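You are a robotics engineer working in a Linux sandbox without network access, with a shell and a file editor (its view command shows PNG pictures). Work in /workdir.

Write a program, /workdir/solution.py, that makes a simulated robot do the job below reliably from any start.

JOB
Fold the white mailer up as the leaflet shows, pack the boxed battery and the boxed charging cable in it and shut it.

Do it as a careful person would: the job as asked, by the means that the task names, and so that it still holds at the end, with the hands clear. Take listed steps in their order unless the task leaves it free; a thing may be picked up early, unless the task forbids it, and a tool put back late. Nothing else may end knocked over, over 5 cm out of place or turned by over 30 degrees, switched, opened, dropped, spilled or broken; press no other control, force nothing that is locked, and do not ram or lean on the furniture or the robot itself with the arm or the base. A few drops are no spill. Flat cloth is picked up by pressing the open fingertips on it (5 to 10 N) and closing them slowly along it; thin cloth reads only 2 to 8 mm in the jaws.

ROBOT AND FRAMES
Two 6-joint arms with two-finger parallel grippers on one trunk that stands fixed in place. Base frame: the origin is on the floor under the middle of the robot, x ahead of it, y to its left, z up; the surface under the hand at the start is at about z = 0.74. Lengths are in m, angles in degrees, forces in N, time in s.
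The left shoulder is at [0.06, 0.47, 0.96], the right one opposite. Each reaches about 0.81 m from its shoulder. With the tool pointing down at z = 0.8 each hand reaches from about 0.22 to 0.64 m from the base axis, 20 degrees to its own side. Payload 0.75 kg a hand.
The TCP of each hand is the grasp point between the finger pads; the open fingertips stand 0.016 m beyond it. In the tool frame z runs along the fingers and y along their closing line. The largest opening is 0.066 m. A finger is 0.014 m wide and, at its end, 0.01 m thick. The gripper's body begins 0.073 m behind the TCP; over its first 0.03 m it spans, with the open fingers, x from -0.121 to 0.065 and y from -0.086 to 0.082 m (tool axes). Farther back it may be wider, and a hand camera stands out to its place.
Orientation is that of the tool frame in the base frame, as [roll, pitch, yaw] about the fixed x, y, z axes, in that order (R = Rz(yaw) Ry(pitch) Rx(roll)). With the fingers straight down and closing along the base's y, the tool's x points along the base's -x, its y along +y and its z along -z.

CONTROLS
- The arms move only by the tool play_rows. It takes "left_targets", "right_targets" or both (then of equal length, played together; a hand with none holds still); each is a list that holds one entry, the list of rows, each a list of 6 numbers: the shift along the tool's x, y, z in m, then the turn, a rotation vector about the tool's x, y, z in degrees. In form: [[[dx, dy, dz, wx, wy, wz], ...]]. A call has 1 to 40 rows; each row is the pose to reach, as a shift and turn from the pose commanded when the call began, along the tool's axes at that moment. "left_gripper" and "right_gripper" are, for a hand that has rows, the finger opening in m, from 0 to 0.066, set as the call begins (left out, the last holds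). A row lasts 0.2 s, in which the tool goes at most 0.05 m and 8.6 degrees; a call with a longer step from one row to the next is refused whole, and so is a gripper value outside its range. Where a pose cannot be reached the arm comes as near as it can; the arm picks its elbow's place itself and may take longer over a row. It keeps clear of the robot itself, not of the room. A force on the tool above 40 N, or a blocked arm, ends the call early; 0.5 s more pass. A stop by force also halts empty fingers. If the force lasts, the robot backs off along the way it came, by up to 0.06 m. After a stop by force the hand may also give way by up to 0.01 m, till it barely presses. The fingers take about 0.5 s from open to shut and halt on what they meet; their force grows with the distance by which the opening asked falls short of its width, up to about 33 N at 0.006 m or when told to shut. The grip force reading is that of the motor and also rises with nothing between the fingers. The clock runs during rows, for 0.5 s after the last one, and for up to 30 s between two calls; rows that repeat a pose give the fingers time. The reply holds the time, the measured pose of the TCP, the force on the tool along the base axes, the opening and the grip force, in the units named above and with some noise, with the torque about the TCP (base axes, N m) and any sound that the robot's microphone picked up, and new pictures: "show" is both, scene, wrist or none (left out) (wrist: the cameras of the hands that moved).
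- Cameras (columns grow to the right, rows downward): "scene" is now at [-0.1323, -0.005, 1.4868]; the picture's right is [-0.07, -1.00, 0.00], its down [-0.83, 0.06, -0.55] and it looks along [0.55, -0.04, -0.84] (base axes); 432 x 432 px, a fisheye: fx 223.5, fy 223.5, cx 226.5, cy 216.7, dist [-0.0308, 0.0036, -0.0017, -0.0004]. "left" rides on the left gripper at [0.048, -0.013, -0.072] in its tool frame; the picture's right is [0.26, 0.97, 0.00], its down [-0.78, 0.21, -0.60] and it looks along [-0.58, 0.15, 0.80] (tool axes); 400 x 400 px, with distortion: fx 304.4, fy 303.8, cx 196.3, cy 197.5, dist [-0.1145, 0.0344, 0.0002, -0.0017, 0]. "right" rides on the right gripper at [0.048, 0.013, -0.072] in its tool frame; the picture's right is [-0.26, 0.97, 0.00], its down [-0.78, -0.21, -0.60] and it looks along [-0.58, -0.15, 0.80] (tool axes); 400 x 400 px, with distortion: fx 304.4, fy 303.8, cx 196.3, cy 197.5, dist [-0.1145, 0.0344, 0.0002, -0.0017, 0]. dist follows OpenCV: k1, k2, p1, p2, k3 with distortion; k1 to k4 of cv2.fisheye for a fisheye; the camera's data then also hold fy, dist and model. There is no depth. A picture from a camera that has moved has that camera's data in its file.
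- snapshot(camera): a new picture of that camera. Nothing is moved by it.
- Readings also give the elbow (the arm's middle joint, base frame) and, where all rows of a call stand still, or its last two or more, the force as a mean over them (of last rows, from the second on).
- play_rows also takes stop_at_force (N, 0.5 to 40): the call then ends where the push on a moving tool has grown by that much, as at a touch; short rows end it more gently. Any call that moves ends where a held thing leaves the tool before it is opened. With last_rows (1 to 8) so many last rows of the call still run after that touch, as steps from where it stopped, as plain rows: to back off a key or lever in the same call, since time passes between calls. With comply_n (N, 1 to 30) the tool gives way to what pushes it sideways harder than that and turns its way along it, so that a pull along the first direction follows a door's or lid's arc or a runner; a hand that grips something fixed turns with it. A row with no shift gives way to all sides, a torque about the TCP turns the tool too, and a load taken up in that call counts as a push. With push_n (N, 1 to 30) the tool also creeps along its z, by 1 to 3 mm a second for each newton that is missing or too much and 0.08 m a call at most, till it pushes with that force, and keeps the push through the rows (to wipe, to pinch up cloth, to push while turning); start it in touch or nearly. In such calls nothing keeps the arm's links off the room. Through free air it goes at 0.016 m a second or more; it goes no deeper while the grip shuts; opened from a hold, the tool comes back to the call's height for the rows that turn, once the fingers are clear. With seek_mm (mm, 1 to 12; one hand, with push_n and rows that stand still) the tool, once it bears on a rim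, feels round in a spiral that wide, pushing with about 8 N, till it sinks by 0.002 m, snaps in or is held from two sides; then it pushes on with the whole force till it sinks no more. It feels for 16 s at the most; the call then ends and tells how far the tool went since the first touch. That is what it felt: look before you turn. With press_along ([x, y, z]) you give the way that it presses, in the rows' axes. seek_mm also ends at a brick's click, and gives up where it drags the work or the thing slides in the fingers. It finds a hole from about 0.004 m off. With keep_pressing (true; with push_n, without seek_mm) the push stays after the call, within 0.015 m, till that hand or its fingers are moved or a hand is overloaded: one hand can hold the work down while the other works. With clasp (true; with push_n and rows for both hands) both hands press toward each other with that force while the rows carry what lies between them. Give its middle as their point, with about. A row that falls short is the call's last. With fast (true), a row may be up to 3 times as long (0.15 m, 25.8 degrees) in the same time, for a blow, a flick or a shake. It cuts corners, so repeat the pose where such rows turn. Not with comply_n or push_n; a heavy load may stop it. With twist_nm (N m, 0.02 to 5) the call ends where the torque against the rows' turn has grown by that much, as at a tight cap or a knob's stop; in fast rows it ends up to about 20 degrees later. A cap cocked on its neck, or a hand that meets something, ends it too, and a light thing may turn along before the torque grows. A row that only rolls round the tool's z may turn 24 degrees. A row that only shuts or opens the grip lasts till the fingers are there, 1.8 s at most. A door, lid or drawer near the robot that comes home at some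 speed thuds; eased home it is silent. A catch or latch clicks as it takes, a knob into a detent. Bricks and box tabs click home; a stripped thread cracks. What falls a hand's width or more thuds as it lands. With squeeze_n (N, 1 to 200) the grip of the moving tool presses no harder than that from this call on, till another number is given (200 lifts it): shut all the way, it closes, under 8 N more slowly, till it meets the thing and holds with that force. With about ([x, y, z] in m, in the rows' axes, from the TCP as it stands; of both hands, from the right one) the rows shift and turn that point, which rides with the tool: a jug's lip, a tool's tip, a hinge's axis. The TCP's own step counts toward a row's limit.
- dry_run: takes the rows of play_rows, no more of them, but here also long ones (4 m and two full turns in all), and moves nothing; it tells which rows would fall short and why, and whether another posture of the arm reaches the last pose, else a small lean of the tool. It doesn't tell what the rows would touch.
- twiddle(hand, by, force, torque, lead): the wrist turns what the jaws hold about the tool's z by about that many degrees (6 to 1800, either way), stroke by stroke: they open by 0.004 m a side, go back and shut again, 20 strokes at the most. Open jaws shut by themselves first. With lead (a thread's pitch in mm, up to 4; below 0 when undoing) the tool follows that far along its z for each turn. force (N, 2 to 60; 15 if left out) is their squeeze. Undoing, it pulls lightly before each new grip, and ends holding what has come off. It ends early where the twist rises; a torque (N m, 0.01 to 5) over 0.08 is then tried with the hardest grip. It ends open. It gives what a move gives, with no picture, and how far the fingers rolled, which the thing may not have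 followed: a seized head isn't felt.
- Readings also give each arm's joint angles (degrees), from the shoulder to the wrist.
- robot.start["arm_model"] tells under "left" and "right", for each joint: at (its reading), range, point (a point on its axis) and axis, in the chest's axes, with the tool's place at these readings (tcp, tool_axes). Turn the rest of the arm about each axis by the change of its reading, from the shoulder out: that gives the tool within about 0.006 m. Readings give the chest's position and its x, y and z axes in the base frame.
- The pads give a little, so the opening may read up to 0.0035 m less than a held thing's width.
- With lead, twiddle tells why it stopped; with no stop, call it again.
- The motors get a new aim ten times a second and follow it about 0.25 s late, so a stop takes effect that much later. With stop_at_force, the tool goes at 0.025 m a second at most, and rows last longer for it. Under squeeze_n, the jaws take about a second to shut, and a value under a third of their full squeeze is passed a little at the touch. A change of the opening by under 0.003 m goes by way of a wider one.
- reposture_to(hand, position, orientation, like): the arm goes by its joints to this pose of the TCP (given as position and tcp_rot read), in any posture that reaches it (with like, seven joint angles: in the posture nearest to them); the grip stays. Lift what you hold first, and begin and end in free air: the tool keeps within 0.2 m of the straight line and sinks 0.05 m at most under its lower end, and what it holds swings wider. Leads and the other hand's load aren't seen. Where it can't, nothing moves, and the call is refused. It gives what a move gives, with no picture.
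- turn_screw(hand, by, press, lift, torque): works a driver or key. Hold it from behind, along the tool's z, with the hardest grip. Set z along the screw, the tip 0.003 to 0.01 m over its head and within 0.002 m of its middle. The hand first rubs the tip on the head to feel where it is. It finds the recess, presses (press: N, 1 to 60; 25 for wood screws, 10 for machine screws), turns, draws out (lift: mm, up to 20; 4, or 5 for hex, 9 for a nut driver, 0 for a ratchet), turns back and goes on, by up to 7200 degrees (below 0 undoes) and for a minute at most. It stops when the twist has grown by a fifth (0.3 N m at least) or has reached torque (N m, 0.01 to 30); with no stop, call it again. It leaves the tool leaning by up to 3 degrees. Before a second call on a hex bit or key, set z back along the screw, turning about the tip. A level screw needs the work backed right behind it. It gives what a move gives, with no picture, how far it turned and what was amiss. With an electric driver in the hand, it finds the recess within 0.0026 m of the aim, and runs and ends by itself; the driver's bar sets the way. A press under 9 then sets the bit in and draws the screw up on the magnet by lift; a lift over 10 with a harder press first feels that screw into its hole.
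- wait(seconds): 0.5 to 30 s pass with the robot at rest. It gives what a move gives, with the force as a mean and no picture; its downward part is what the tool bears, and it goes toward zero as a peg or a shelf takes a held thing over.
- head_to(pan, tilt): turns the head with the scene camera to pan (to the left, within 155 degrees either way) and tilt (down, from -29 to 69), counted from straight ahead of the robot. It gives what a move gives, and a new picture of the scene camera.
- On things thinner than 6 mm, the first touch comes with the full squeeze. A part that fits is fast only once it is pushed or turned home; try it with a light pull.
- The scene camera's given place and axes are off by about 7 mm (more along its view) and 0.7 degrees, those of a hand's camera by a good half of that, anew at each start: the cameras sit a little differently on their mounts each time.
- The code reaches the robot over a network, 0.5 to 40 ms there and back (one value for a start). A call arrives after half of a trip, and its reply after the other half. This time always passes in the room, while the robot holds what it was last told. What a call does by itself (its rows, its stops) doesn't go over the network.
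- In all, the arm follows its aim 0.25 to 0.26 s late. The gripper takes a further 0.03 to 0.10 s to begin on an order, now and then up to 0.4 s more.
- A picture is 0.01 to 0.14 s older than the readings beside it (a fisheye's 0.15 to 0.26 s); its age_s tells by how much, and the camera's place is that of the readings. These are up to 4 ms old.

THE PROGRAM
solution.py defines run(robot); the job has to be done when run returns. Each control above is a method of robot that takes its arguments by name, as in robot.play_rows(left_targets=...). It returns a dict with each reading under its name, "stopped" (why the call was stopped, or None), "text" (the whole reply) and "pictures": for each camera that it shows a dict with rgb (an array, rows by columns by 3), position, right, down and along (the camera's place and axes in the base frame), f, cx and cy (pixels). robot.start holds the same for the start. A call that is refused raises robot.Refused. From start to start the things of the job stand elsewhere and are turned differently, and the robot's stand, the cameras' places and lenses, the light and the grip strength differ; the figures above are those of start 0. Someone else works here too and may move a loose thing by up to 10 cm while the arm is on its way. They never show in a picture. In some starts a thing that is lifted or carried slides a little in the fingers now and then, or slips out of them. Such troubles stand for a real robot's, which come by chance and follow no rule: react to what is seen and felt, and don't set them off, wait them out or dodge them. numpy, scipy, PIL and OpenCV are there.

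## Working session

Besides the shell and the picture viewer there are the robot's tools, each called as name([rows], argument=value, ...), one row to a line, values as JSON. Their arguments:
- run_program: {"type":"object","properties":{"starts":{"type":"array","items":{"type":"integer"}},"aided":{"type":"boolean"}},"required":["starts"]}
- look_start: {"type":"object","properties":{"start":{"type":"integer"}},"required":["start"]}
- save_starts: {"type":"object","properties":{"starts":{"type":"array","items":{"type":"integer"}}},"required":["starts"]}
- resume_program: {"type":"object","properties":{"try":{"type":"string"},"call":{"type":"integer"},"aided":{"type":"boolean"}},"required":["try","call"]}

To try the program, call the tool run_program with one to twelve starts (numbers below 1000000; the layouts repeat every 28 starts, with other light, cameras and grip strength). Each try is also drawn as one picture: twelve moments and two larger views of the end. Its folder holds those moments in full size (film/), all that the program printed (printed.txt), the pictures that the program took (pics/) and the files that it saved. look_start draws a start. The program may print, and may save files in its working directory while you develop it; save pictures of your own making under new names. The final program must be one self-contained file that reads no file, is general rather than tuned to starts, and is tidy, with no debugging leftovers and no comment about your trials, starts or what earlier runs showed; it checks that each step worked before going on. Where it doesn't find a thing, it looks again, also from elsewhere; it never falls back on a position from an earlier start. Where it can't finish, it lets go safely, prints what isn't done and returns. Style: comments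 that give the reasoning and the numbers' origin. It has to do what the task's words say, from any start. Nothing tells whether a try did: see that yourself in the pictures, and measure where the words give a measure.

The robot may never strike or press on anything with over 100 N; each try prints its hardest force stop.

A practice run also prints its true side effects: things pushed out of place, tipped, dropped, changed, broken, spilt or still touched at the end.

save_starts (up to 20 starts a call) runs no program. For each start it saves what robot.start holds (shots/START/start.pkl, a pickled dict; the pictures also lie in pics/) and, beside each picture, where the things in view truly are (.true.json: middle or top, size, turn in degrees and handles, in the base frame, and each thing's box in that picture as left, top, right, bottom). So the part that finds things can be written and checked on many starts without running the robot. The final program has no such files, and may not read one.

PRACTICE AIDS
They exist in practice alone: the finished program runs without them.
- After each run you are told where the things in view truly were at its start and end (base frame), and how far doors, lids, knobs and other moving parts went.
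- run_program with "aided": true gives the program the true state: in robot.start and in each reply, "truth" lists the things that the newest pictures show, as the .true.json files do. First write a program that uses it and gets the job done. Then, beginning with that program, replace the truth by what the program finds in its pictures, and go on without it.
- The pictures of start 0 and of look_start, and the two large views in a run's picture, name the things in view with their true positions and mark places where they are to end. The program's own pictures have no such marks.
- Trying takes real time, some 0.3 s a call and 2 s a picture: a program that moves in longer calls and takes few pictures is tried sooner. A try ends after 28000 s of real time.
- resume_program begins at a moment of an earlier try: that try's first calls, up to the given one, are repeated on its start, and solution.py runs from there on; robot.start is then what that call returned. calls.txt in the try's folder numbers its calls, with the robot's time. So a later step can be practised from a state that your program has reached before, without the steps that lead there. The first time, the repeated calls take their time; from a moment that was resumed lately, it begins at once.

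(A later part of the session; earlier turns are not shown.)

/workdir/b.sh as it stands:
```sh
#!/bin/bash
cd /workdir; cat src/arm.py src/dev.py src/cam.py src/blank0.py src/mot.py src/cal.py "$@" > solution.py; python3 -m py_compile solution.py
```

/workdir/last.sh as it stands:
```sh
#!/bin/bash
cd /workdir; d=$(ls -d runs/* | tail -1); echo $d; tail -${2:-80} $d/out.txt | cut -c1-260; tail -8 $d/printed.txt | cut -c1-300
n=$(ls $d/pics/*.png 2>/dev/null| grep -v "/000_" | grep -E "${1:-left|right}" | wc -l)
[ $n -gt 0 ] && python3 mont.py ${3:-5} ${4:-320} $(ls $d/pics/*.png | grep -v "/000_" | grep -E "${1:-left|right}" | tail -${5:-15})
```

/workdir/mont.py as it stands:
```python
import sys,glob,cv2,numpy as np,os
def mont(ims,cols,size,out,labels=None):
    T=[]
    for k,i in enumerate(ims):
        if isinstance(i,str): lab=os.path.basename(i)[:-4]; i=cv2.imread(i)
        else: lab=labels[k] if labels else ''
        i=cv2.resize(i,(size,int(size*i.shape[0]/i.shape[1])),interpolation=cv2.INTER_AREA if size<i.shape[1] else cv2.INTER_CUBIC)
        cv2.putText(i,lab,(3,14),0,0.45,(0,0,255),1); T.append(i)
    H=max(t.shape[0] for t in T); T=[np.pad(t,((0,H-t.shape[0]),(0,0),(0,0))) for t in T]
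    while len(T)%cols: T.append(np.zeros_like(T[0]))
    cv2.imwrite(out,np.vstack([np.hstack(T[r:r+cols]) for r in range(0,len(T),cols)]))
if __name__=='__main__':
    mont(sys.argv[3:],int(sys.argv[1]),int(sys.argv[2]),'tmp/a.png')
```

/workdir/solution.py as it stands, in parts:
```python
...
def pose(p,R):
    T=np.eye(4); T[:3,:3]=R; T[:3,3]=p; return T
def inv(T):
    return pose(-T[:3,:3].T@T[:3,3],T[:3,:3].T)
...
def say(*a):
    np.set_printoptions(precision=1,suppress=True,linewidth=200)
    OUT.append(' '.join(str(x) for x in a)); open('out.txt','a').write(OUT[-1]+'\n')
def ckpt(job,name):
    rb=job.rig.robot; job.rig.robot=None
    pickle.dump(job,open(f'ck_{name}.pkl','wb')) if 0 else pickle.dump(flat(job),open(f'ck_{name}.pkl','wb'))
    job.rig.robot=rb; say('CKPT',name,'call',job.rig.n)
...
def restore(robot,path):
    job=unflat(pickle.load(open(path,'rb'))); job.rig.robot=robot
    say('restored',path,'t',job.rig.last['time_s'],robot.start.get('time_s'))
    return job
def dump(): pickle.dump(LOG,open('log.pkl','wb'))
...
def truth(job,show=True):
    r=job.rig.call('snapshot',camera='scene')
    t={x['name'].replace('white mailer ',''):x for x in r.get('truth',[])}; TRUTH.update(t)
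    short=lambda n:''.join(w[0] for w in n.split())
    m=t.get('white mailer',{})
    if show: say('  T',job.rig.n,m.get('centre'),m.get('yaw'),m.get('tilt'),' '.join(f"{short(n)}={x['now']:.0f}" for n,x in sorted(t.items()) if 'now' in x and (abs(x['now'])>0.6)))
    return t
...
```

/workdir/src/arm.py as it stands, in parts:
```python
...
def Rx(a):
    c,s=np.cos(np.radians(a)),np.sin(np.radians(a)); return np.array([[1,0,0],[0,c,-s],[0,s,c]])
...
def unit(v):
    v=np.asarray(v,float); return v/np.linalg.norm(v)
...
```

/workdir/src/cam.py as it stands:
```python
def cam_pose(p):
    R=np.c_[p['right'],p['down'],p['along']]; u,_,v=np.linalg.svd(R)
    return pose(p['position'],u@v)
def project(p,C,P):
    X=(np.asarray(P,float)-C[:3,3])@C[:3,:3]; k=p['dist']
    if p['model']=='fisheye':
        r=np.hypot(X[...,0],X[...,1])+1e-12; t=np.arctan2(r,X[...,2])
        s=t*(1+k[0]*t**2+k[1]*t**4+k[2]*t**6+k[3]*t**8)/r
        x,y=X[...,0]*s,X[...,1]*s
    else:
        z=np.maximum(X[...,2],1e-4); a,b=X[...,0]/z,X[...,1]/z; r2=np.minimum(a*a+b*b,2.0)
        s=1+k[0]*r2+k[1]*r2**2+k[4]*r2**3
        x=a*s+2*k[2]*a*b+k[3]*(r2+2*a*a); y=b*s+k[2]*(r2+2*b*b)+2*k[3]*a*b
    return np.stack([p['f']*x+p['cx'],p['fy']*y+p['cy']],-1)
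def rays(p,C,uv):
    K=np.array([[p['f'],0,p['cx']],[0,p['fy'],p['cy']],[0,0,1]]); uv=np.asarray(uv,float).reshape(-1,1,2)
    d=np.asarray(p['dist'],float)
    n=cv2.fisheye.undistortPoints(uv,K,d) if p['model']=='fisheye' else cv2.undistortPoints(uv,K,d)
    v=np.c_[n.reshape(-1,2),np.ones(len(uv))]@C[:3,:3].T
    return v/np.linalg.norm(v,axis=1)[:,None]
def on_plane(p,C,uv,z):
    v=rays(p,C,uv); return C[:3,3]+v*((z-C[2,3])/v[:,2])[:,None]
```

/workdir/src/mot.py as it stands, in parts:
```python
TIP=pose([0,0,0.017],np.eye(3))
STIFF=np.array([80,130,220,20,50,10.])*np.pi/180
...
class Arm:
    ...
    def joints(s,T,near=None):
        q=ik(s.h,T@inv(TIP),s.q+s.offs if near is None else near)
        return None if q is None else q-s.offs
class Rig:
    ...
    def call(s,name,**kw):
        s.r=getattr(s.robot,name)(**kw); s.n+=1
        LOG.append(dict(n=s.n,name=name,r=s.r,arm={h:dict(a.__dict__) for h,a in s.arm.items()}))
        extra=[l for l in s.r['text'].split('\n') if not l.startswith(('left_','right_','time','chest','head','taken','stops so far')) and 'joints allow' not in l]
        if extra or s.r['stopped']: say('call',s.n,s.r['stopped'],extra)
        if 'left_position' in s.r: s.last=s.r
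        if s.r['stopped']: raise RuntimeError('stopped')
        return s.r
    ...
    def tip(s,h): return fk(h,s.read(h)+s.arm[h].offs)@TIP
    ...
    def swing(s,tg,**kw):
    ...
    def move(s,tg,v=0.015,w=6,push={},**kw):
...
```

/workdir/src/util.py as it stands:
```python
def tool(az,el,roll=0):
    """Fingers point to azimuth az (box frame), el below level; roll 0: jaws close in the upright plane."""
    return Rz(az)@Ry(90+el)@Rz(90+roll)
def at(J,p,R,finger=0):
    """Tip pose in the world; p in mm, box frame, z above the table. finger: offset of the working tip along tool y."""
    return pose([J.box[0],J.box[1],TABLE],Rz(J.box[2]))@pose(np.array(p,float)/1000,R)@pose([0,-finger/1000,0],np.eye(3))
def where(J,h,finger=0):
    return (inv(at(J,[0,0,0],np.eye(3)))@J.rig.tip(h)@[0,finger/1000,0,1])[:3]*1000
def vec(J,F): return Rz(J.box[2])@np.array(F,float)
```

View /workdir/tmp/a.png

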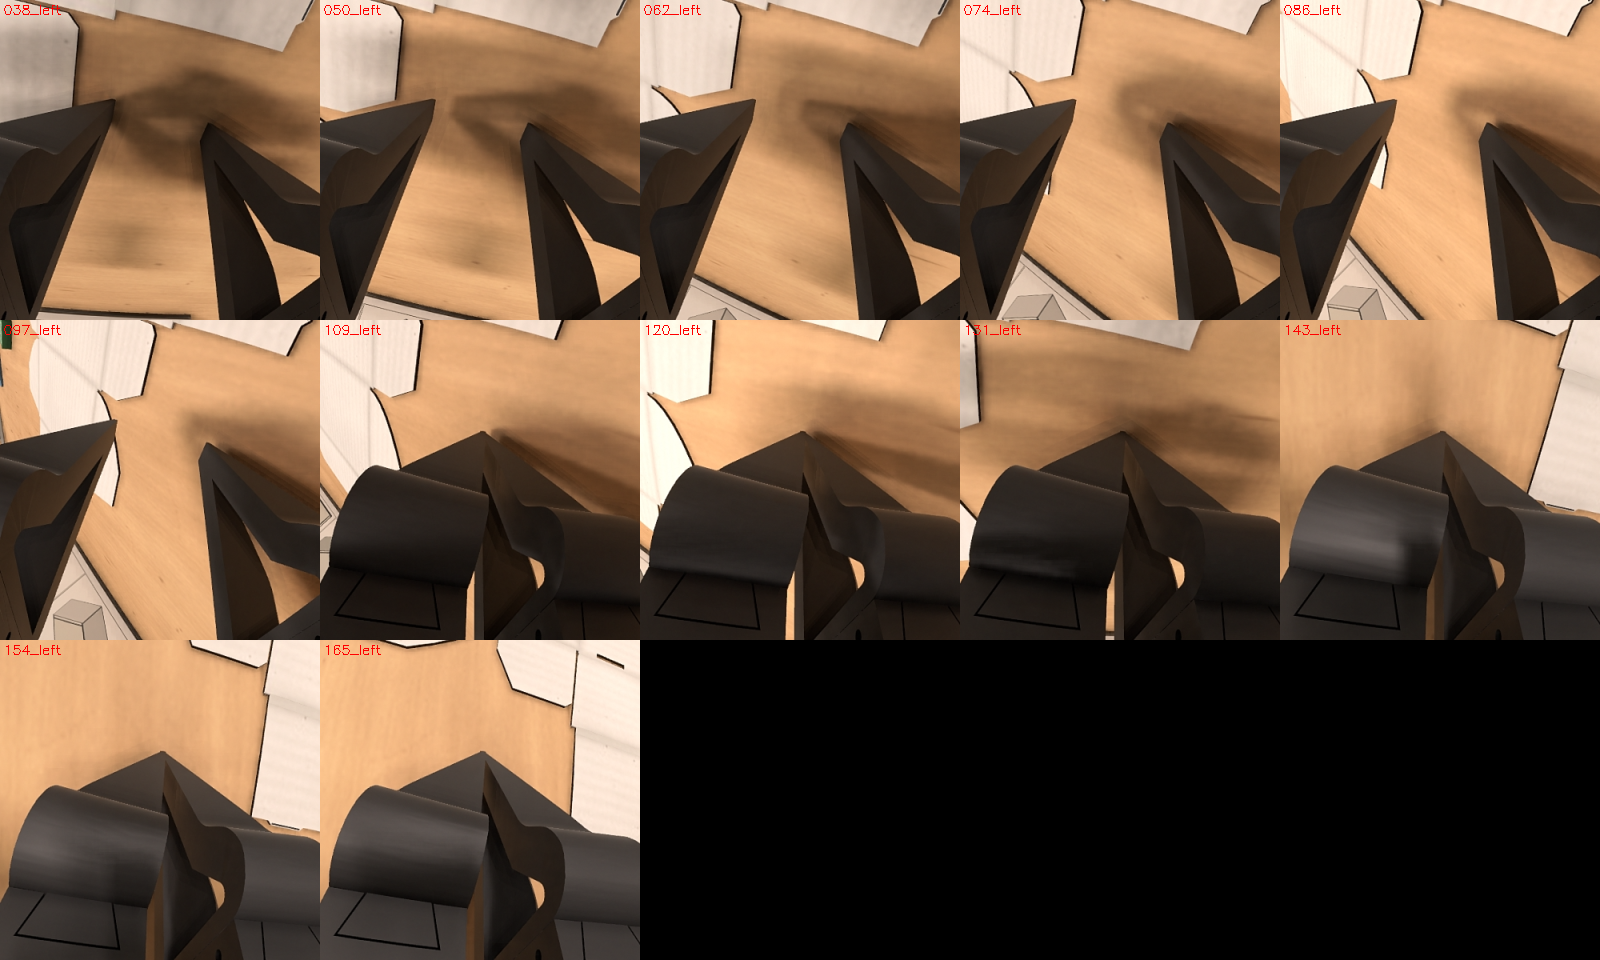

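```bash
cd /workdir
sed -i 's/TIP=pose(\[0,0,0.017\]/TIP=pose([0,0,0.016]/' src/mot.py
cat >> src/util.py <<'EOF'
def atp(J,p,R,pt=(0,0,0)):
    """Tip pose that puts the tool point pt (mm from the tip's middle) at p."""
    return at(J,p,R)@pose(-np.array(pt,float)/1000,np.eye(3))
def wherep(J,h,pt=(0,0,0)):
    return (inv(at(J,[0,0,0],np.eye(3)))@J.rig.tip(h)@np.r_[np.array(pt)/1000,1])[:3]*1000
def touch(J,h,p,R,pt):
    g=J.rig; p=np.array(p,float)
    g.move({h:atp(J,p+[0,0,7],R,pt)})
    g.move({h:atp(J,p+[0,0,-6],R,pt)},v=0.003)
    z=wherep(J,h,pt)[2]; say('touch',wherep(J,h,pt)); return z
EOF
cat > src/e5.py <<'EOF'
def run(robot):
    try:
        J=restore(robot,'/workdir/runs/006_start2/ck_cal.pkl'); g=J.rig
        RH=tool(170,75,0); RL=tool(0,94,180); pt=np.array([0,10,0.])
        if (RL@pt)[0]<0: pt=-pt
        g.swing({'right':at(J,[70,0,60],RH),'left':atp(J,[-222,0,60],RL,pt)},grip={'right':0,'left':0})
        g.move({'right':at(J,[70,0,8],RH)})
        g.move({'right':at(J,[70,0,0],RH)},v=0.003,push={'right':[0,0,-8]})
        z=touch(J,'left',[-222,0,0],RL,pt)
        g.move({'left':atp(J,[-222,0,z-1],RL,pt)})
        for x in (-214,-210,-206,-202):
            g.move({'left':atp(J,[x,0,z-1],RL,pt)},v=0.003,show='wrist' if x in(-202,) else 'none')
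            say(x,wherep(J,'left',pt),g.r['left_wrist_force'])
        truth(J)
        for a in (8,16,30,45,60):
            p=[-202+80*(1-np.cos(np.radians(a))),0,z+80*np.sin(np.radians(a))]
            g.move({'left':atp(J,p,RL,pt)},v=0.005,show='wrist')
            say(np.array(p),wherep(J,'left',pt),g.r['left_wrist_force']); truth(J)
        ckpt(J,'lift')
    finally: dump()
EOF
./b.sh src/util.py src/e5.py
```

```text
(no output)
```

resume_program(try="runs/006_start2", call=18, aided=true)

```text
start 2: the program ran to its end; ended at 94 s after 21 calls; force stops 0; side effects: spares box is still touched; spares box left inner is still touched; picture: runs/009_start2/film.png
truly, at the start (base frame, m): white mailer middle [0.365, 0.01, 0.741], turned -100.0 degrees; boxed battery middle [0.45, -0.31, 0.748], turned -30.0 degrees; white mailer inside top [0.369, 0.009, 0.742], turned -100.0 degrees; boxed charging cable middle [0.344, 0.289, 0.749], turned 66.0 degrees; white mailer left front ear middle [0.304, 0.134, 0.741], turned to -0.0 degrees (shut 90.0, open 0.0); white mailer left outer wall middle [0.385, 0.128, 0.741], turned to -0.0 degrees (shut 90.0, open 0.0); white mailer left wall top middle [0.391, 0.159, 0.741], turned to 0.0 degrees (shut 90.0, open 0.0); white mailer left inner wall middle [0.396, 0.189, 0.741], turned to 0.0 degrees (shut 90.0, open 0.0); white mailer front wall middle [0.284, 0.024, 0.741], turned to 0.0 degrees (shut 90.0, open 0.0); white mailer left back ear middle [0.464, 0.107, 0.741], turned to 0.0 degrees (shut 90.0, open 0.0); white mailer back wall middle [0.447, -0.004, 0.741], turned to -0.0 degrees (shut 90.0, open 0.0); white mailer left lid wing middle [0.546, 0.085, 0.741], turned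 to 0.0 degrees (shut 90.0, open 0.0); white mailer right front ear middle [0.267, -0.087, 0.741], turned to -0.0 degrees (shut 90.0, open 0.0); white mailer right outer wall middle [0.345, -0.108, 0.741], turned to -0.0 degrees (shut 90.0, open 0.0); white mailer right inner wall middle [0.335, -0.17, 0.741], turned to 0.0 degrees (shut 90.0, open 0.0); white mailer right wall top middle [0.34, -0.139, 0.741], turned to 0.0 degrees (shut 90.0, open 0.0)
truly, at the end (base frame, m): white mailer middle [0.367, 0.011, 0.741], turned -100.0 degrees; boxed battery middle [0.45, -0.31, 0.748], turned -30.0 degrees; white mailer inside top [0.371, 0.01, 0.742], turned -100.0 degrees; boxed charging cable middle [0.344, 0.289, 0.749], turned 66.0 degrees; white mailer left inner wall middle [0.394, 0.164, 0.787], turned to 25.4 degrees (shut 90.0, open 0.0); white mailer right outer wall middle [0.346, -0.107, 0.741], turned to 0.0 degrees (shut 90.0, open 0.0); white mailer left wall top middle [0.392, 0.157, 0.757], turned to 39.2 degrees (shut 90.0, open 0.0); white mailer right wall top middle [0.341, -0.138, 0.741], turned to -0.0 degrees (shut 90.0, open 0.0); white mailer right front ear middle [0.268, -0.085, 0.741], turned to 0.0 degrees (shut 90.0, open 0.0); white mailer right back ear middle [0.428, -0.113, 0.741], turned to 0.0 degrees (shut 90.0, open 0.0); white mailer left outer wall middle [0.387, 0.128, 0.748], turned to 14.0 degrees (shut 90.0, open 0.0); white mailer right inner wall middle [0.336, -0.168, 0.741], turned to -0.0 degrees (shut 90.0, open 0.0); white mailer front wall middle [0.286, 0.025, 0.741], turned to 0.0 degrees (shut 90.0, open 0.0); white mailer back wall middle [0.448, -0.003, 0.741], turned to 0.0 degrees (shut 90.0, open 0.0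); white mailer left front ear middle [0.306, 0.135, 0.741], turned to -0.0 degrees (shut 90.0, open 0.0); white mailer left back ear middle [0.466, 0.107, 0.741], turned to -0.0 degrees (shut 90.0, open 0.0)
truly, parts that move: white mailer left front ear turns from 90 (shut) to 0 (open) degrees: -0 at the start, -0 to -0 on the way, -0 at the end; white mailer left outer wall turns from 90 (shut) to 0 (open) degrees: -0 at the start, -0 to 14 on the way, 14 at the end; white mailer left wall top turns from 90 (shut) to 0 (open) degrees: 0 at the start, 0 to 39.2 on the way, 39.2 at the end; white mailer left inner wall turns from 90 (shut) to 0 (open) degrees: 0 at the start, 0 to 25.4 on the way, 25.4 at the end; white mailer front wall turns from 90 (shut) to 0 (open) degrees: 0 at the start, 0 to 0 on the way, 0 at the end; white mailer left back ear turns from 90 (shut) to 0 (open) degrees: 0 at the start, 0 to 0 on the way, -0 at the end; white mailer back wall turns from 90 (shut) to 0 (open) degrees: -0 at the start, -0 to -0 on the way, 0 at the end; white mailer left lid wing turns from 90 (shut) to 0 (open) degrees: 0 at the start, 0 to 0 on the way, -0 at the end
```

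```bash
cd /workdir; ./last.sh left 80 6 270
```

```text
runs/009_start2
restored /workdir/runs/006_start2/ck_cal.pkl t 69.9 71.0
touch [-222.     0.    -1.5]
-214 [-213.2    0.9   -1.4] [-12.3, 9.3, 4.0]
-210 [-209.7    1.    -1.4] [-11.7, 11.0, 4.0]
-206 [-209.6    1.1   -1.5] [-12.6, 14.2, 6.8]
-202 [-209.5    1.2   -1.5] [-14.7, 18.3, 7.7]
  T 29 [0.366, 0.011, 0.741] -100.0 0 
[-201.2    0.     9.7] [-207.1    2.9   10.2] [1.2, 6.7, -8.2]
  T 31 [0.367, 0.011, 0.741] -100.0 0 liw=6 lwt=6
[-198.9    0.    20.6] [-203.7    3.    22.5] [-1.5, 6.8, -8.0]
  T 33 [0.367, 0.011, 0.741] -100.0 0 liw=12 lwt=12
[-191.3    0.    38.5] [-193.2    2.8   40.5] [-0.2, 4.5, -7.6]
  T 35 [0.367, 0.011, 0.741] -100.0 0 liw=22 low=1 lwt=21
[-178.6    0.    55.1] [-179.     2.3   57.5] [-0.8, 3.4, -7.7]
  T 37 [0.367, 0.011, 0.741] -100.0 0 liw=25 low=6 lwt=30
[-162.     0.    67.8] [-161.8    1.9   72. ] [0.6, 2.3, -5.7]
  T 39 [0.367, 0.011, 0.741] -100.0 0 liw=25 low=14 lwt=39
CKPT lift call 39
```

View /workdir/tmp/a.png

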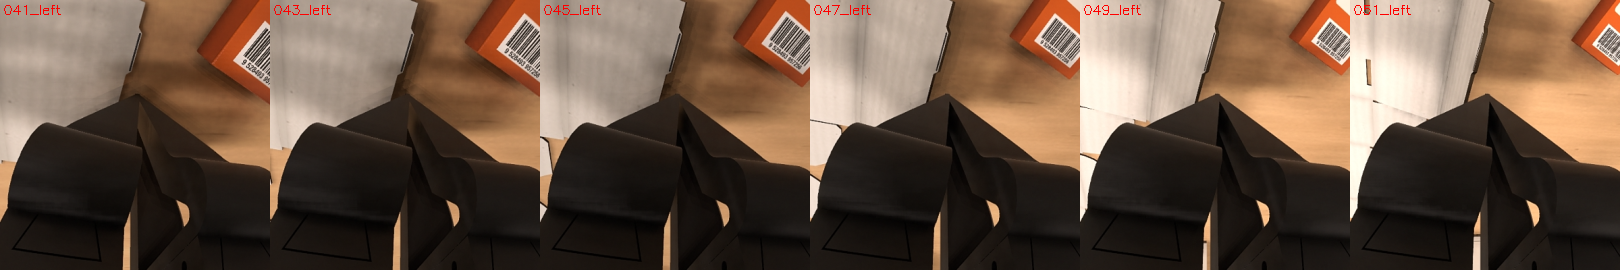

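```bash
cd /workdir; cat > src/e7.py <<'EOF'
def run(robot):
    try:
        J=restore(robot,'/workdir/runs/009_start2/ck_lift.pkl'); g=J.rig
        RL=tool(0,94,180); pt=np.array([0,10,0.])
        if (RL@pt)[0]<0: pt=-pt
        def mv(p,R=RL,pt=pt,**k):
            g.move({'left':atp(J,p,R,pt)},v=0.008,**k); say(np.array(p),wherep(J,'left',pt)); truth(J)
        mv([-140,0,80]); mv([-120,0,85]);
        mv([-140,0,75]); mv([-170,0,60]); mv([-215,0,45])
        g.call('wait',seconds=5); truth(J)
        R=tool(0,45,180); z=(0,0,0)
        mv([-215,0,22],R,z)
        for x in (-150,-120,-100):
            mv([x,0,22],R,z)
        mv([-95,0,35],R,z,show='wrist')
        mv([-160,0,22],R,z)
        mv([-100,0,35],R,z)
        mv([-75,0,40],R,z,show='wrist')
        mv([-150,0,25],R,z)
        mv([-100,0,35],R,z)
        mv([-75,0,40],R,z)
        mv([-55,0,38],R,z,show='wrist')
        mv([-100,0,35],R,z)
        mv([-150,0,25],R,z,show='wrist')
        g.call('wait',seconds=20); truth(J)
        ckpt(J,'lift')
    finally: dump()
EOF
./b.sh src/util.py src/e7.py
```

```text
(no output)
```

resume_program(try="runs/009_start2", call=39, aided=true)

```text
start 2: the program ran to its end; ended at 156 s after 42 calls; force stops 0; side effects: spares box is still touched; picture: runs/010_start2/film.png
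truly, at the start (base frame, m): white mailer middle [0.365, 0.01, 0.741], turned -100.0 degrees; boxed battery middle [0.45, -0.31, 0.748], turned -30.0 degrees; white mailer inside top [0.369, 0.009, 0.742], turned -100.0 degrees; boxed charging cable middle [0.344, 0.289, 0.749], turned 66.0 degrees; white mailer left front ear middle [0.304, 0.134, 0.741], turned to -0.0 degrees (shut 90.0, open 0.0); white mailer left outer wall middle [0.385, 0.128, 0.741], turned to -0.0 degrees (shut 90.0, open 0.0); white mailer left wall top middle [0.391, 0.159, 0.741], turned to 0.0 degrees (shut 90.0, open 0.0); white mailer left inner wall middle [0.396, 0.189, 0.741], turned to 0.0 degrees (shut 90.0, open 0.0); white mailer front wall middle [0.284, 0.024, 0.741], turned to 0.0 degrees (shut 90.0, open 0.0); white mailer left back ear middle [0.464, 0.107, 0.741], turned to 0.0 degrees (shut 90.0, open 0.0); white mailer back wall middle [0.447, -0.004, 0.741], turned to -0.0 degrees (shut 90.0, open 0.0); white mailer left lid wing middle [0.546, 0.085, 0.741], turned to 0.0 degrees (shut 90.0, open 0.0); white mailer right front ear middle [0.267, -0.087, 0.741], turned to -0.0 degrees (shut 90.0, open 0.0); white mailer right outer wall middle [0.345, -0.108, 0.741], turned to -0.0 degrees (shut 90.0, open 0.0); white mailer right inner wall middle [0.335, -0.17, 0.741], turned to 0.0 degrees (shut 90.0, open 0.0); white mailer right wall top middle [0.34, -0.139, 0.741], turned to 0.0 degrees (shut 90.0, open 0.0)
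truly, at the end (base frame, m): white mailer middle [0.367, 0.012, 0.741], turned -100.0 degrees; boxed battery middle [0.45, -0.31, 0.748], turned -30.0 degrees; white mailer inside top [0.371, 0.012, 0.742], turned -100.0 degrees; boxed charging cable middle [0.344, 0.289, 0.749], turned 66.0 degrees; white mailer left inner wall middle [0.398, 0.191, 0.748], turned to 12.3 degrees (shut 90.0, open 0.0); white mailer left wall top middle [0.393, 0.161, 0.741], turned to 1.5 degrees (shut 90.0, open 0.0); white mailer right outer wall middle [0.347, -0.106, 0.741], turned to 0.0 degrees (shut 90.0, open 0.0); white mailer left outer wall middle [0.387, 0.13, 0.741], turned to -0.0 degrees (shut 90.0, open 0.0); white mailer right wall top middle [0.342, -0.137, 0.741], turned to -0.0 degrees (shut 90.0, open 0.0); white mailer right front ear middle [0.269, -0.084, 0.741], turned to 0.0 degrees (shut 90.0, open 0.0); white mailer right back ear middle [0.428, -0.112, 0.741], turned to 0.0 degrees (shut 90.0, open 0.0); white mailer left front ear middle [0.306, 0.136, 0.741], turned to -0.0 degrees (shut 90.0, open 0.0); white mailer left back ear middle [0.466, 0.109, 0.741], turned to -0.0 degrees (shut 90.0, open 0.0); white mailer right inner wall middle [0.337, -0.167, 0.741], turned to -0.0 degrees (shut 90.0, open 0.0); white mailer front wall middle [0.286, 0.026, 0.741], turned to 0.0 degrees (shut 90.0, open 0.0); white mailer back wall middle [0.449, -0.002, 0.741], turned to 0.0 degrees (shut 90.0, open 0.0)
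truly, parts that move: white mailer left front ear turns from 90 (shut) to 0 (open) degrees: -0 at the start, -0 to -0 on the way, -0 at the end; white mailer left outer wall turns from 90 (shut) to 0 (open) degrees: -0 at the start, -0 to 0.3 on the way, -0 at the end; white mailer left wall top turns from 90 (shut) to 0 (open) degrees: 0 at the start, 0 to 1.5 on the way, 1.5 at the end; white mailer left inner wall turns from 90 (shut) to 0 (open) degrees: 0 at the start, 0 to 29.7 on the way, 12.3 at the end; white mailer front wall turns from 90 (shut) to 0 (open) degrees: 0 at the start, 0 to 0 on the way, 0 at the end; white mailer left back ear turns from 90 (shut) to 0 (open) degrees: 0 at the start, 0 to 0 on the way, -0 at the end; white mailer back wall turns from 90 (shut) to 0 (open) degrees: -0 at the start, -0 to -0 on the way, 0 at the end; white mailer left lid wing turns from 90 (shut) to 0 (open) degrees: 0 at the start, 0 to 0 on the way, -0 at the end
```

```bash
cd /workdir; ./last.sh left 80 6 270 | paste - - 
```

```text
runs/010_start2	restored /workdir/runs/009_start2/ck_lift.pkl t 94.1 94.1
[-140    0   80] [-139.4   -0.3   80.6]	  T 41 [0.366, 0.011, 0.741] -100.0 0 liw=12
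[-120    0   85] [-120.    -1.    85.3]	  T 43 [0.366, 0.011, 0.741] -100.0 0 liw=12
[-140    0   75] [-140.3    0.8   75.9]	  T 45 [0.366, 0.011, 0.741] -100.0 0 liw=12
[-170    0   60] [-169.     1.2   60.8]	  T 47 [0.366, 0.011, 0.741] -100.0 0 liw=12
[-215    0   45] [-214.7    2.    46.8]	  T 49 [0.366, 0.011, 0.741] -100.0 0 liw=12
  T 51 [0.366, 0.011, 0.741] -100.0 0 liw=12	[-215    0   22] [-215.     2.8   23.5]
  T 53 [0.367, 0.011, 0.741] -100.0 0 liw=12	[-150    0   22] [-149.3    2.3   23.6]
  T 55 [0.367, 0.011, 0.741] -100.0 0 liw=12	[-120    0   22] [-119.7    2.1   23.3]
  T 57 [0.367, 0.011, 0.741] -100.0 0 liw=12	[-100    0   22] [-99.    2.   22.8]
  T 59 [0.367, 0.011, 0.741] -100.0 0 liw=12	[-95   0  35] [-94.    0.9  36.9]
  T 61 [0.367, 0.011, 0.741] -100.0 0 liw=12 lwt=1	[-160    0   22] [-160.6    1.6   25.1]
  T 63 [0.367, 0.011, 0.741] -100.0 0 liw=12 lwt=1	[-100    0   35] [-98.7   2.8  40.2]
  T 65 [0.367, 0.011, 0.741] -100.0 0 liw=12 lwt=1	[-75   0  40] [-74.3   0.6  40.8]
  T 67 [0.367, 0.012, 0.741] -100.0 0 liw=12	[-150    0   25] [-149.6    2.4   28.9]
  T 69 [0.367, 0.012, 0.741] -100.0 0 liw=12	[-100    0   35] [-99.2   1.8  36.1]
  T 71 [0.367, 0.012, 0.741] -100.0 0 liw=12	[-75   0  40] [-74.4   0.4  40.4]
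  T 73 [0.367, 0.012, 0.741] -100.0 0 liw=12	[-55   0  38] [-53.7   0.8  39.2]
  T 75 [0.367, 0.012, 0.741] -100.0 0 liw=12	[-100    0   35] [-100.1    1.6   37.7]
  T 77 [0.367, 0.012, 0.741] -100.0 0 liw=12	[-150    0   25] [-149.9    1.9   29. ]
  T 79 [0.367, 0.012, 0.741] -100.0 0 liw=12 lwt=1	  T 81 [0.367, 0.012, 0.741] -100.0 0 liw=12 lwt=2
CKPT lift call 81	
```

```bash
cd /workdir
cat >> src/util.py <<'EOF'
def axes(z,y):
    z=unit(z); y=unit(np.array(y,float)-z*(z@y)); return np.c_[np.cross(y,z),y,z]
def low_corner(R,lead,w=0):
    c=np.array([(a*7,b*(10+w/2),0) for a in (-1,1) for b in (-1,1)],float); W=c@R.T
    return c[np.argmax(W@np.array(lead)*0.5-W[:,2])]
EOF
cat > src/e7.py <<'EOF'
def run(robot):
    try:
        J=restore(robot,'/workdir/runs/006_start2/ck_cal.pkl'); g=J.rig
        RH=tool(150,70,0); RL=Rx(-4)@axes([0.3,0,-1],[0,1,0]); pt=low_corner(RL,[0,1,0]); say(RL,pt,g.arm['left'].joints(atp(J,[-45,-120,0],RL,pt)))
        g.swing({'right':at(J,[70,25,60],RH),'left':atp(J,[-55,-120,60],RL,pt)},grip={'right':0,'left':0})
        g.move({'right':at(J,[70,25,8],RH)})
        g.move({'right':at(J,[70,25,0],RH)},v=0.003,push={'right':[0,0,-8]})
        z=touch(J,'left',[-55,-120,0],RL,pt)
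        def mv(y,zz,v=0.006,**k):
            g.move({'left':atp(J,[-55,y,zz+z],RL,pt)},v=v,**k); say(np.array([y,zz]),wherep(J,'left',pt)-[0,0,z]); truth(J)
        def pol(a,r,**k): mv(-53.6-r*np.cos(np.radians(a)),r*np.sin(np.radians(a)),**k)
        g.move({'left':atp(J,[-55,-120,z-1],RL,pt)})
        mv(-105,-1,v=0.003)
        for a,r in ((10,52),(20,52),(35,52),(50,50),(62,44),(70,40)): pol(a,r)
        mv(-120,15); 
        for a in (90,110,125,140):
            mv(-90,20)
            mv(-65,35)
            pol(a,45); 
            mv(-70,35)
            mv(-110,25)
        g.call('wait',seconds=20); truth(J)
        ckpt(J,'lift')
    finally: dump()
EOF
./b.sh src/util.py src/e7.py
```

```text
(no output)
```

resume_program(try="runs/006_start2", call=18, aided=true)

```text
start 2: the program ran to its end; ended at 153 s after 64 calls; force stops 0; side effects: spares box is still touched; picture: runs/011_start2/film.png
truly, at the start (base frame, m): white mailer middle [0.365, 0.01, 0.741], turned -100.0 degrees; boxed battery middle [0.45, -0.31, 0.748], turned -30.0 degrees; white mailer inside top [0.369, 0.009, 0.742], turned -100.0 degrees; boxed charging cable middle [0.344, 0.289, 0.749], turned 66.0 degrees; white mailer left front ear middle [0.304, 0.134, 0.741], turned to -0.0 degrees (shut 90.0, open 0.0); white mailer left outer wall middle [0.385, 0.128, 0.741], turned to -0.0 degrees (shut 90.0, open 0.0); white mailer left wall top middle [0.391, 0.159, 0.741], turned to 0.0 degrees (shut 90.0, open 0.0); white mailer left inner wall middle [0.396, 0.189, 0.741], turned to 0.0 degrees (shut 90.0, open 0.0); white mailer front wall middle [0.284, 0.024, 0.741], turned to 0.0 degrees (shut 90.0, open 0.0); white mailer left back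 ear middle [0.464, 0.107, 0.741], turned to 0.0 degrees (shut 90.0, open 0.0); white mailer back wall middle [0.447, -0.004, 0.741], turned to -0.0 degrees (shut 90.0, open 0.0); white mailer left lid wing middle [0.546, 0.085, 0.741], turned to 0.0 degrees (shut 90.0, open 0.0); white mailer right front ear middle [0.267, -0.087, 0.741], turned to -0.0 degrees (shut 90.0, open 0.0); white mailer right outer wall middle [0.345, -0.108, 0.741], turned to -0.0 degrees (shut 90.0, open 0.0); white mailer right inner wall middle [0.335, -0.17, 0.741], turned to 0.0 degrees (shut 90.0, open 0.0); white mailer right wall top middle [0.34, -0.139, 0.741], turned to 0.0 degrees (shut 90.0, open 0.0)
truly, at the end (base frame, m): white mailer middle [0.368, 0.011, 0.741], turned -101.0 degrees; boxed battery middle [0.45, -0.31, 0.748], turned -30.0 degrees; white mailer inside top [0.372, 0.01, 0.742], turned -101.0 degrees; boxed charging cable middle [0.344, 0.289, 0.749], turned 66.0 degrees; white mailer right outer wall middle [0.345, -0.107, 0.741], turned to 0.5 degrees (shut 90.0, open 0.0); white mailer right back ear middle [0.426, -0.114, 0.741], turned to 0.5 degrees (shut 90.0, open 0.0); white mailer front wall middle [0.288, 0.026, 0.745], turned to 7.8 degrees (shut 90.0, open 0.0); white mailer back wall middle [0.449, -0.005, 0.741], turned to 0.0 degrees (shut 90.0, open 0.0); white mailer right front ear middle [0.268, -0.084, 0.745], turned to 0.0 degrees (shut 90.0, open 0.0); white mailer right inner wall middle [0.334, -0.168, 0.742], turned to -0.0 degrees (shut 90.0, open 0.0); white mailer lid middle [0.529, -0.02, 0.741], turned to -0.0 degrees (shut 90.0, open 0.0); white mailer left inner wall middle [0.402, 0.189, 0.741], turned to -0.0 degrees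 (shut 90.0, open 0.0); white mailer left back ear middle [0.469, 0.105, 0.741], turned to -0.0 degrees (shut 90.0, open 0.0); white mailer left lid wing middle [0.55, 0.082, 0.741], turned to -0.0 degrees (shut 90.0, open 0.0); white mailer tuck flap middle [0.606, -0.035, 0.741], turned to 0.0 degrees (shut 90.0, open 0.0); replacement screen middle [0.355, -0.483, 0.754], turned -90.0 degrees
truly, parts that move: white mailer left front ear turns from 90 (shut) to 0 (open) degrees: -0 at the start, -0 to -0 on the way, -0 at the end; white mailer left outer wall turns from 90 (shut) to 0 (open) degrees: -0 at the start, -0 to -0 on the way, -0 at the end; white mailer left wall top turns from 90 (shut) to 0 (open) degrees: 0 at the start, 0 to 0 on the way, 0 at the end; white mailer left inner wall turns from 90 (shut) to 0 (open) degrees: 0 at the start, 0 to 0 on the way, -0 at the end; white mailer front wall turns from 90 (shut) to 0 (open) degrees: 0 at the start, 0 to 27 on the way, 7.8 at the end; white mailer left back ear turns from 90 (shut) to 0 (open) degrees: 0 at the start, 0 to 0 on the way, -0 at the end; white mailer back wall turns from 90 (shut) to 0 (open) degrees: -0 at the start, -0 to -0 on the way, 0 at the end; white mailer left lid wing turns from 90 (shut) to 0 (open) degrees: 0 at the start, 0 to 0 on the way, -0 at the end
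```

```bash
cd /workdir; ./last.sh left 80 6 270 | sed 's/\[0.3.*0.74.\]//' | paste - - 
```

```text
runs/011_start2	restored /workdir/runs/006_start2/ck_cal.pkl t 69.9 71.0
[[-1.   0.   0.3]	 [-0.   1.  -0.1]
 [-0.3 -0.1 -1. ]] [ 7. 10.  0.] [ 57.2  31.7 109.1  29.5  32.4 -62.2]	touch [ -55.7 -122.6   -2. ]
[-105   -1] [ -55.  -109.7   -0.1]	  T 26  -100.0 0 
[-104.8    9. ] [ -55.8 -108.7    7. ]	  T 28  -100.0 0 fw=7
[-102.5   17.8] [ -56.4 -106.3   14.9]	  T 30  -100.0 0 fw=14
[-96.2  29.8] [ -57.  -100.4   26.8]	  T 32  -101.0 0 fw=27
[-85.7  38.3] [-54.6 -85.1  39.5]	  T 34  -101.0 0 fw=8
[-74.3  38.8] [-55.  -73.4  40. ]	  T 36  -101.0 0 fw=8
[-67.3  37.6] [-55.  -66.6  38.2]	  T 38  -101.0 0 fw=8
[-120   15] [ -52.8 -119.6   17.6]	  T 40  -101.0 0 fw=8
[-90  20] [-54.6 -89.8  20.8]	  T 42  -101.0 0 fw=8
[-65  35] [-55.3 -63.9  36.3]	  T 44  -101.0 0 fw=8
[-53.6  45. ] [-56.  -54.   44.4]	  T 46  -101.0 0 fw=8
[-70  35] [-54.1 -69.6  36.9]	  T 48  -101.0 0 fw=8
[-110   25] [ -53.9 -109.    26.8]	  T 50  -101.0 0 fw=8
[-90  20] [-55.5 -89.4  20.9]	  T 52  -101.0 0 fw=8
[-65  35] [-55.7 -64.2  36.1]	  T 54  -101.0 0 fw=8
[-38.2  42.3] [-56.4 -37.2  43.3]	  T 56  -101.0 0 fw=8
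[-70  35] [-53.4 -69.6  36.7]	  T 58  -101.0 0 fw=8
[-110   25] [ -53.4 -109.    26.9]	  T 60  -101.0 0 fw=8
[-90  20] [-54.4 -89.4  21.4]	  T 62  -101.0 0 fw=8
[-65  35] [-55.9 -64.   36.2]	  T 64  -101.0 0 fw=8
[-27.8  36.9] [-55.6 -26.5  37.9]	  T 66  -101.0 0 fw=8
[-70  35] [-54.4 -69.2  36.2]	  T 68  -101.0 0 fw=8
[-110   25] [ -54.2 -109.8   26.7]	  T 70  -101.0 0 fw=8
[-90  20] [-54.8 -89.   21.3]	  T 72  -101.0 0 fw=8
[-65  35] [-55.9 -64.5  35.9]	  T 74  -101.0 0 fw=8
[-19.1  28.9] [-55.7 -18.3  30.1]	  T 76  -101.0 0 fw=8
[-70  35] [-53.5 -69.5  37. ]	  T 78  -101.0 0 fw=8
[-110   25] [ -53.9 -108.7   27.2]	  T 80  -101.0 0 fw=8
  T 82  -101.0 0 fw=8	CKPT lift call 82
```

```bash
cd /workdir; cat > src/e7.py <<'EOF'
def run(robot):
    try:
        J=restore(robot,'/workdir/runs/011_start2/ck_lift.pkl'); g=J.rig; J.box=J.box+[0.003,0.001,-1]
        RL=Rx(-4)@axes([0.3,0,-1],[0,1,0]); pt=low_corner(RL,[0,1,0]); z=-2
        def mv(y,zz,v=0.006,t=True,**k):
            g.move({'left':atp(J,[-55,y,zz+z],RL,pt)},v=v,**k)
            if t: say(np.array([y,zz]),wherep(J,'left',pt)-[0,0,z]); truth(J)
        def pol(a,r,dz=0,**k): mv(-53.6-r*np.cos(np.radians(a)),r*np.sin(np.radians(a))-dz,**k)
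        mv(-122,25,t=0); mv(-122,1,t=0)
        mv(-109,1,v=0.003)
        for a,r in ((20,54),(35,54),(50,52),(62,50)): pol(a,r,9)
        mv(-70,30)
        mv(-115,10)
        for a in (90,110,125,140,160):
            mv(-90,15,t=0)
            mv(-65,25,t=0)
            if a>125: mv(-45,38,t=0)
            pol(a,42); 
            mv(-65,30,t=0)
            mv(-100,15)
        g.call('wait',seconds=20); truth(J)
        ckpt(J,'lift')
    finally: dump()
EOF
./b.sh src/util.py src/e7.py
```

```text
(no output)
```

resume_program(try="runs/011_start2", call=82, aided=true)

```text
start 2: the program ran to its end; ended at 234 s after 55 calls; force stops 0; side effects: spares box is still touched; picture: runs/012_start2/film.png
truly, at the start (base frame, m): white mailer middle [0.365, 0.01, 0.741], turned -100.0 degrees; boxed battery middle [0.45, -0.31, 0.748], turned -30.0 degrees; white mailer inside top [0.369, 0.009, 0.742], turned -100.0 degrees; boxed charging cable middle [0.344, 0.289, 0.749], turned 66.0 degrees; white mailer left front ear middle [0.304, 0.134, 0.741], turned to -0.0 degrees (shut 90.0, open 0.0); white mailer left outer wall middle [0.385, 0.128, 0.741], turned to -0.0 degrees (shut 90.0, open 0.0); white mailer left wall top middle [0.391, 0.159, 0.741], turned to 0.0 degrees (shut 90.0, open 0.0); white mailer left inner wall middle [0.396, 0.189, 0.741], turned to 0.0 degrees (shut 90.0, open 0.0); white mailer front wall middle [0.284, 0.024, 0.741], turned to 0.0 degrees (shut 90.0, open 0.0); white mailer left back ear middle [0.464, 0.107, 0.741], turned to 0.0 degrees (shut 90.0, open 0.0); white mailer back wall middle [0.447, -0.004, 0.741], turned to -0.0 degrees (shut 90.0, open 0.0); white mailer left lid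 wing middle [0.546, 0.085, 0.741], turned to 0.0 degrees (shut 90.0, open 0.0); white mailer right front ear middle [0.267, -0.087, 0.741], turned to -0.0 degrees (shut 90.0, open 0.0); white mailer right outer wall middle [0.345, -0.108, 0.741], turned to -0.0 degrees (shut 90.0, open 0.0); white mailer right inner wall middle [0.335, -0.17, 0.741], turned to 0.0 degrees (shut 90.0, open 0.0); white mailer right wall top middle [0.34, -0.139, 0.741], turned to 0.0 degrees (shut 90.0, open 0.0)
truly, at the end (base frame, m): white mailer middle [0.397, 0.002, 0.741], turned -116.0 degrees; boxed battery middle [0.45, -0.31, 0.748], turned -30.0 degrees; white mailer inside top [0.401, 0.0, 0.742], turned -116.0 degrees; boxed charging cable middle [0.344, 0.289, 0.749], turned 66.0 degrees; white mailer right outer wall middle [0.345, -0.106, 0.741], turned to 0.0 degrees (shut 90.0, open 0.0); white mailer right back ear middle [0.421, -0.134, 0.741], turned to 0.4 degrees (shut 90.0, open 0.0); white mailer front wall middle [0.331, 0.034, 0.761], turned to 44.8 degrees (shut 90.0, open 0.0); white mailer right front ear middle [0.283, -0.066, 0.76], turned to 0.0 degrees (shut 90.0, open 0.0); white mailer back wall middle [0.472, -0.034, 0.741], turned to 0.0 degrees (shut 90.0, open 0.0); white mailer right inner wall middle [0.318, -0.162, 0.741], turned to -0.0 degrees (shut 90.0, open 0.0); white mailer right lid wing middle [0.5, -0.164, 0.741], turned to 0.3 degrees (shut 90.0, open 0.0); white mailer lid middle [0.545, -0.07, 0.741], turned to -0.0 degrees (shut 90.0, open 0.0); white mailer left outer wall middle [0.45, 0.11, 0.741], turned to 0.4 degrees (shut 90.0, open 0.0); white mailer left back ear middle [0.519, 0.067, 0.741], turned to 0.0 degrees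 (shut 90.0, open 0.0); white mailer left inner wall middle [0.477, 0.166, 0.742], turned to -0.0 degrees (shut 90.0, open 0.0); white mailer left lid wing middle [0.591, 0.023, 0.741], turned to 0.0 degrees (shut 90.0, open 0.0)
truly, parts that move: white mailer left front ear turns from 90 (shut) to 0 (open) degrees: -0 at the start, -0 to -0 on the way, -0 at the end; white mailer left outer wall turns from 90 (shut) to 0 (open) degrees: -0 at the start, -0 to 0.5 on the way, 0.4 at the end; white mailer left wall top turns from 90 (shut) to 0 (open) degrees: 0 at the start, 0 to 0 on the way, 0 at the end; white mailer left inner wall turns from 90 (shut) to 0 (open) degrees: 0 at the start, 0 to 0 on the way, -0 at the end; white mailer front wall turns from 90 (shut) to 0 (open) degrees: 0 at the start, 0 to 92.1 on the way, 44.8 at the end; white mailer left back ear turns from 90 (shut) to 0 (open) degrees: 0 at the start, 0 to 0 on the way, 0 at the end; white mailer back wall turns from 90 (shut) to 0 (open) degrees: -0 at the start, -0 to -0 on the way, 0 at the end; white mailer left lid wing turns from 90 (shut) to 0 (open) degrees: 0 at the start, 0 to 0 on the way, 0 at the end
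```

```bash
cd /workdir; ./last.sh left 80 6 270 | sed 's/\[0.3.*0.74.\]//' | paste - - 
```

```text
runs/012_start2	restored /workdir/runs/011_start2/ck_lift.pkl t 152.8 152.8
[-109    1] [ -55.3 -110.3    1.4]	  T 86  -101.0 0 fw=4
[-104.3    9.5] [ -55.8 -108.3    8.2]	  T 88  -101.0 0 fw=11
[-97.8  22. ] [ -57.1 -103.8   18.8]	  T 90  -102.0 0 fw=22
[-87.   30.8] [-57.6 -95.5  27.2]	  T 92  -102.0 0 fw=32
[-77.1  35.1] [-56.8 -86.1  33.8]	  T 94  -103.0 0 fw=42
[-70  30] [-55.1 -81.2  30.9]	  T 96  -105.0 0 fw=41
[-115   10] [ -53.8 -114.8   12.2]	  T 98  -105.0 0 fw=18
[-53.6  42. ] [-56.4 -55.1  45.2]	  T 102  -111.0 0 fw=56
[-100   15] [-53.7 -99.2  17.1]	  T 105  -111.0 0 fw=25
[-39.2  39.5] [-51.9 -44.2  42.4]	  T 109  -114.0 0 
[-100   15] [-54.1 -99.3  16.7]	  T 112  -114.0 0 fw=29
[-29.5  34.4] [-52.  -32.1  36.3]	  T 116  -116.0 0 fw=72
[-100   15] [-53.9 -99.1  16.9]	  T 119  -116.0 0 fw=34
[-21.4  27. ] [-52.7 -22.4  30. ]	  T 124  -116.0 0 fw=80
[-100   15] [-54.2 -99.7  16.2]	  T 127  -116.0 0 fw=38
[-14.1  14.4] [-49.2 -11.1  28.7]	  T 132  -116.0 0 fw=92
[-100   15] [-53.8 -98.9  17.4]	  T 135  -116.0 0 fw=45
  T 137  -116.0 0 fw=45	CKPT lift call 137
```

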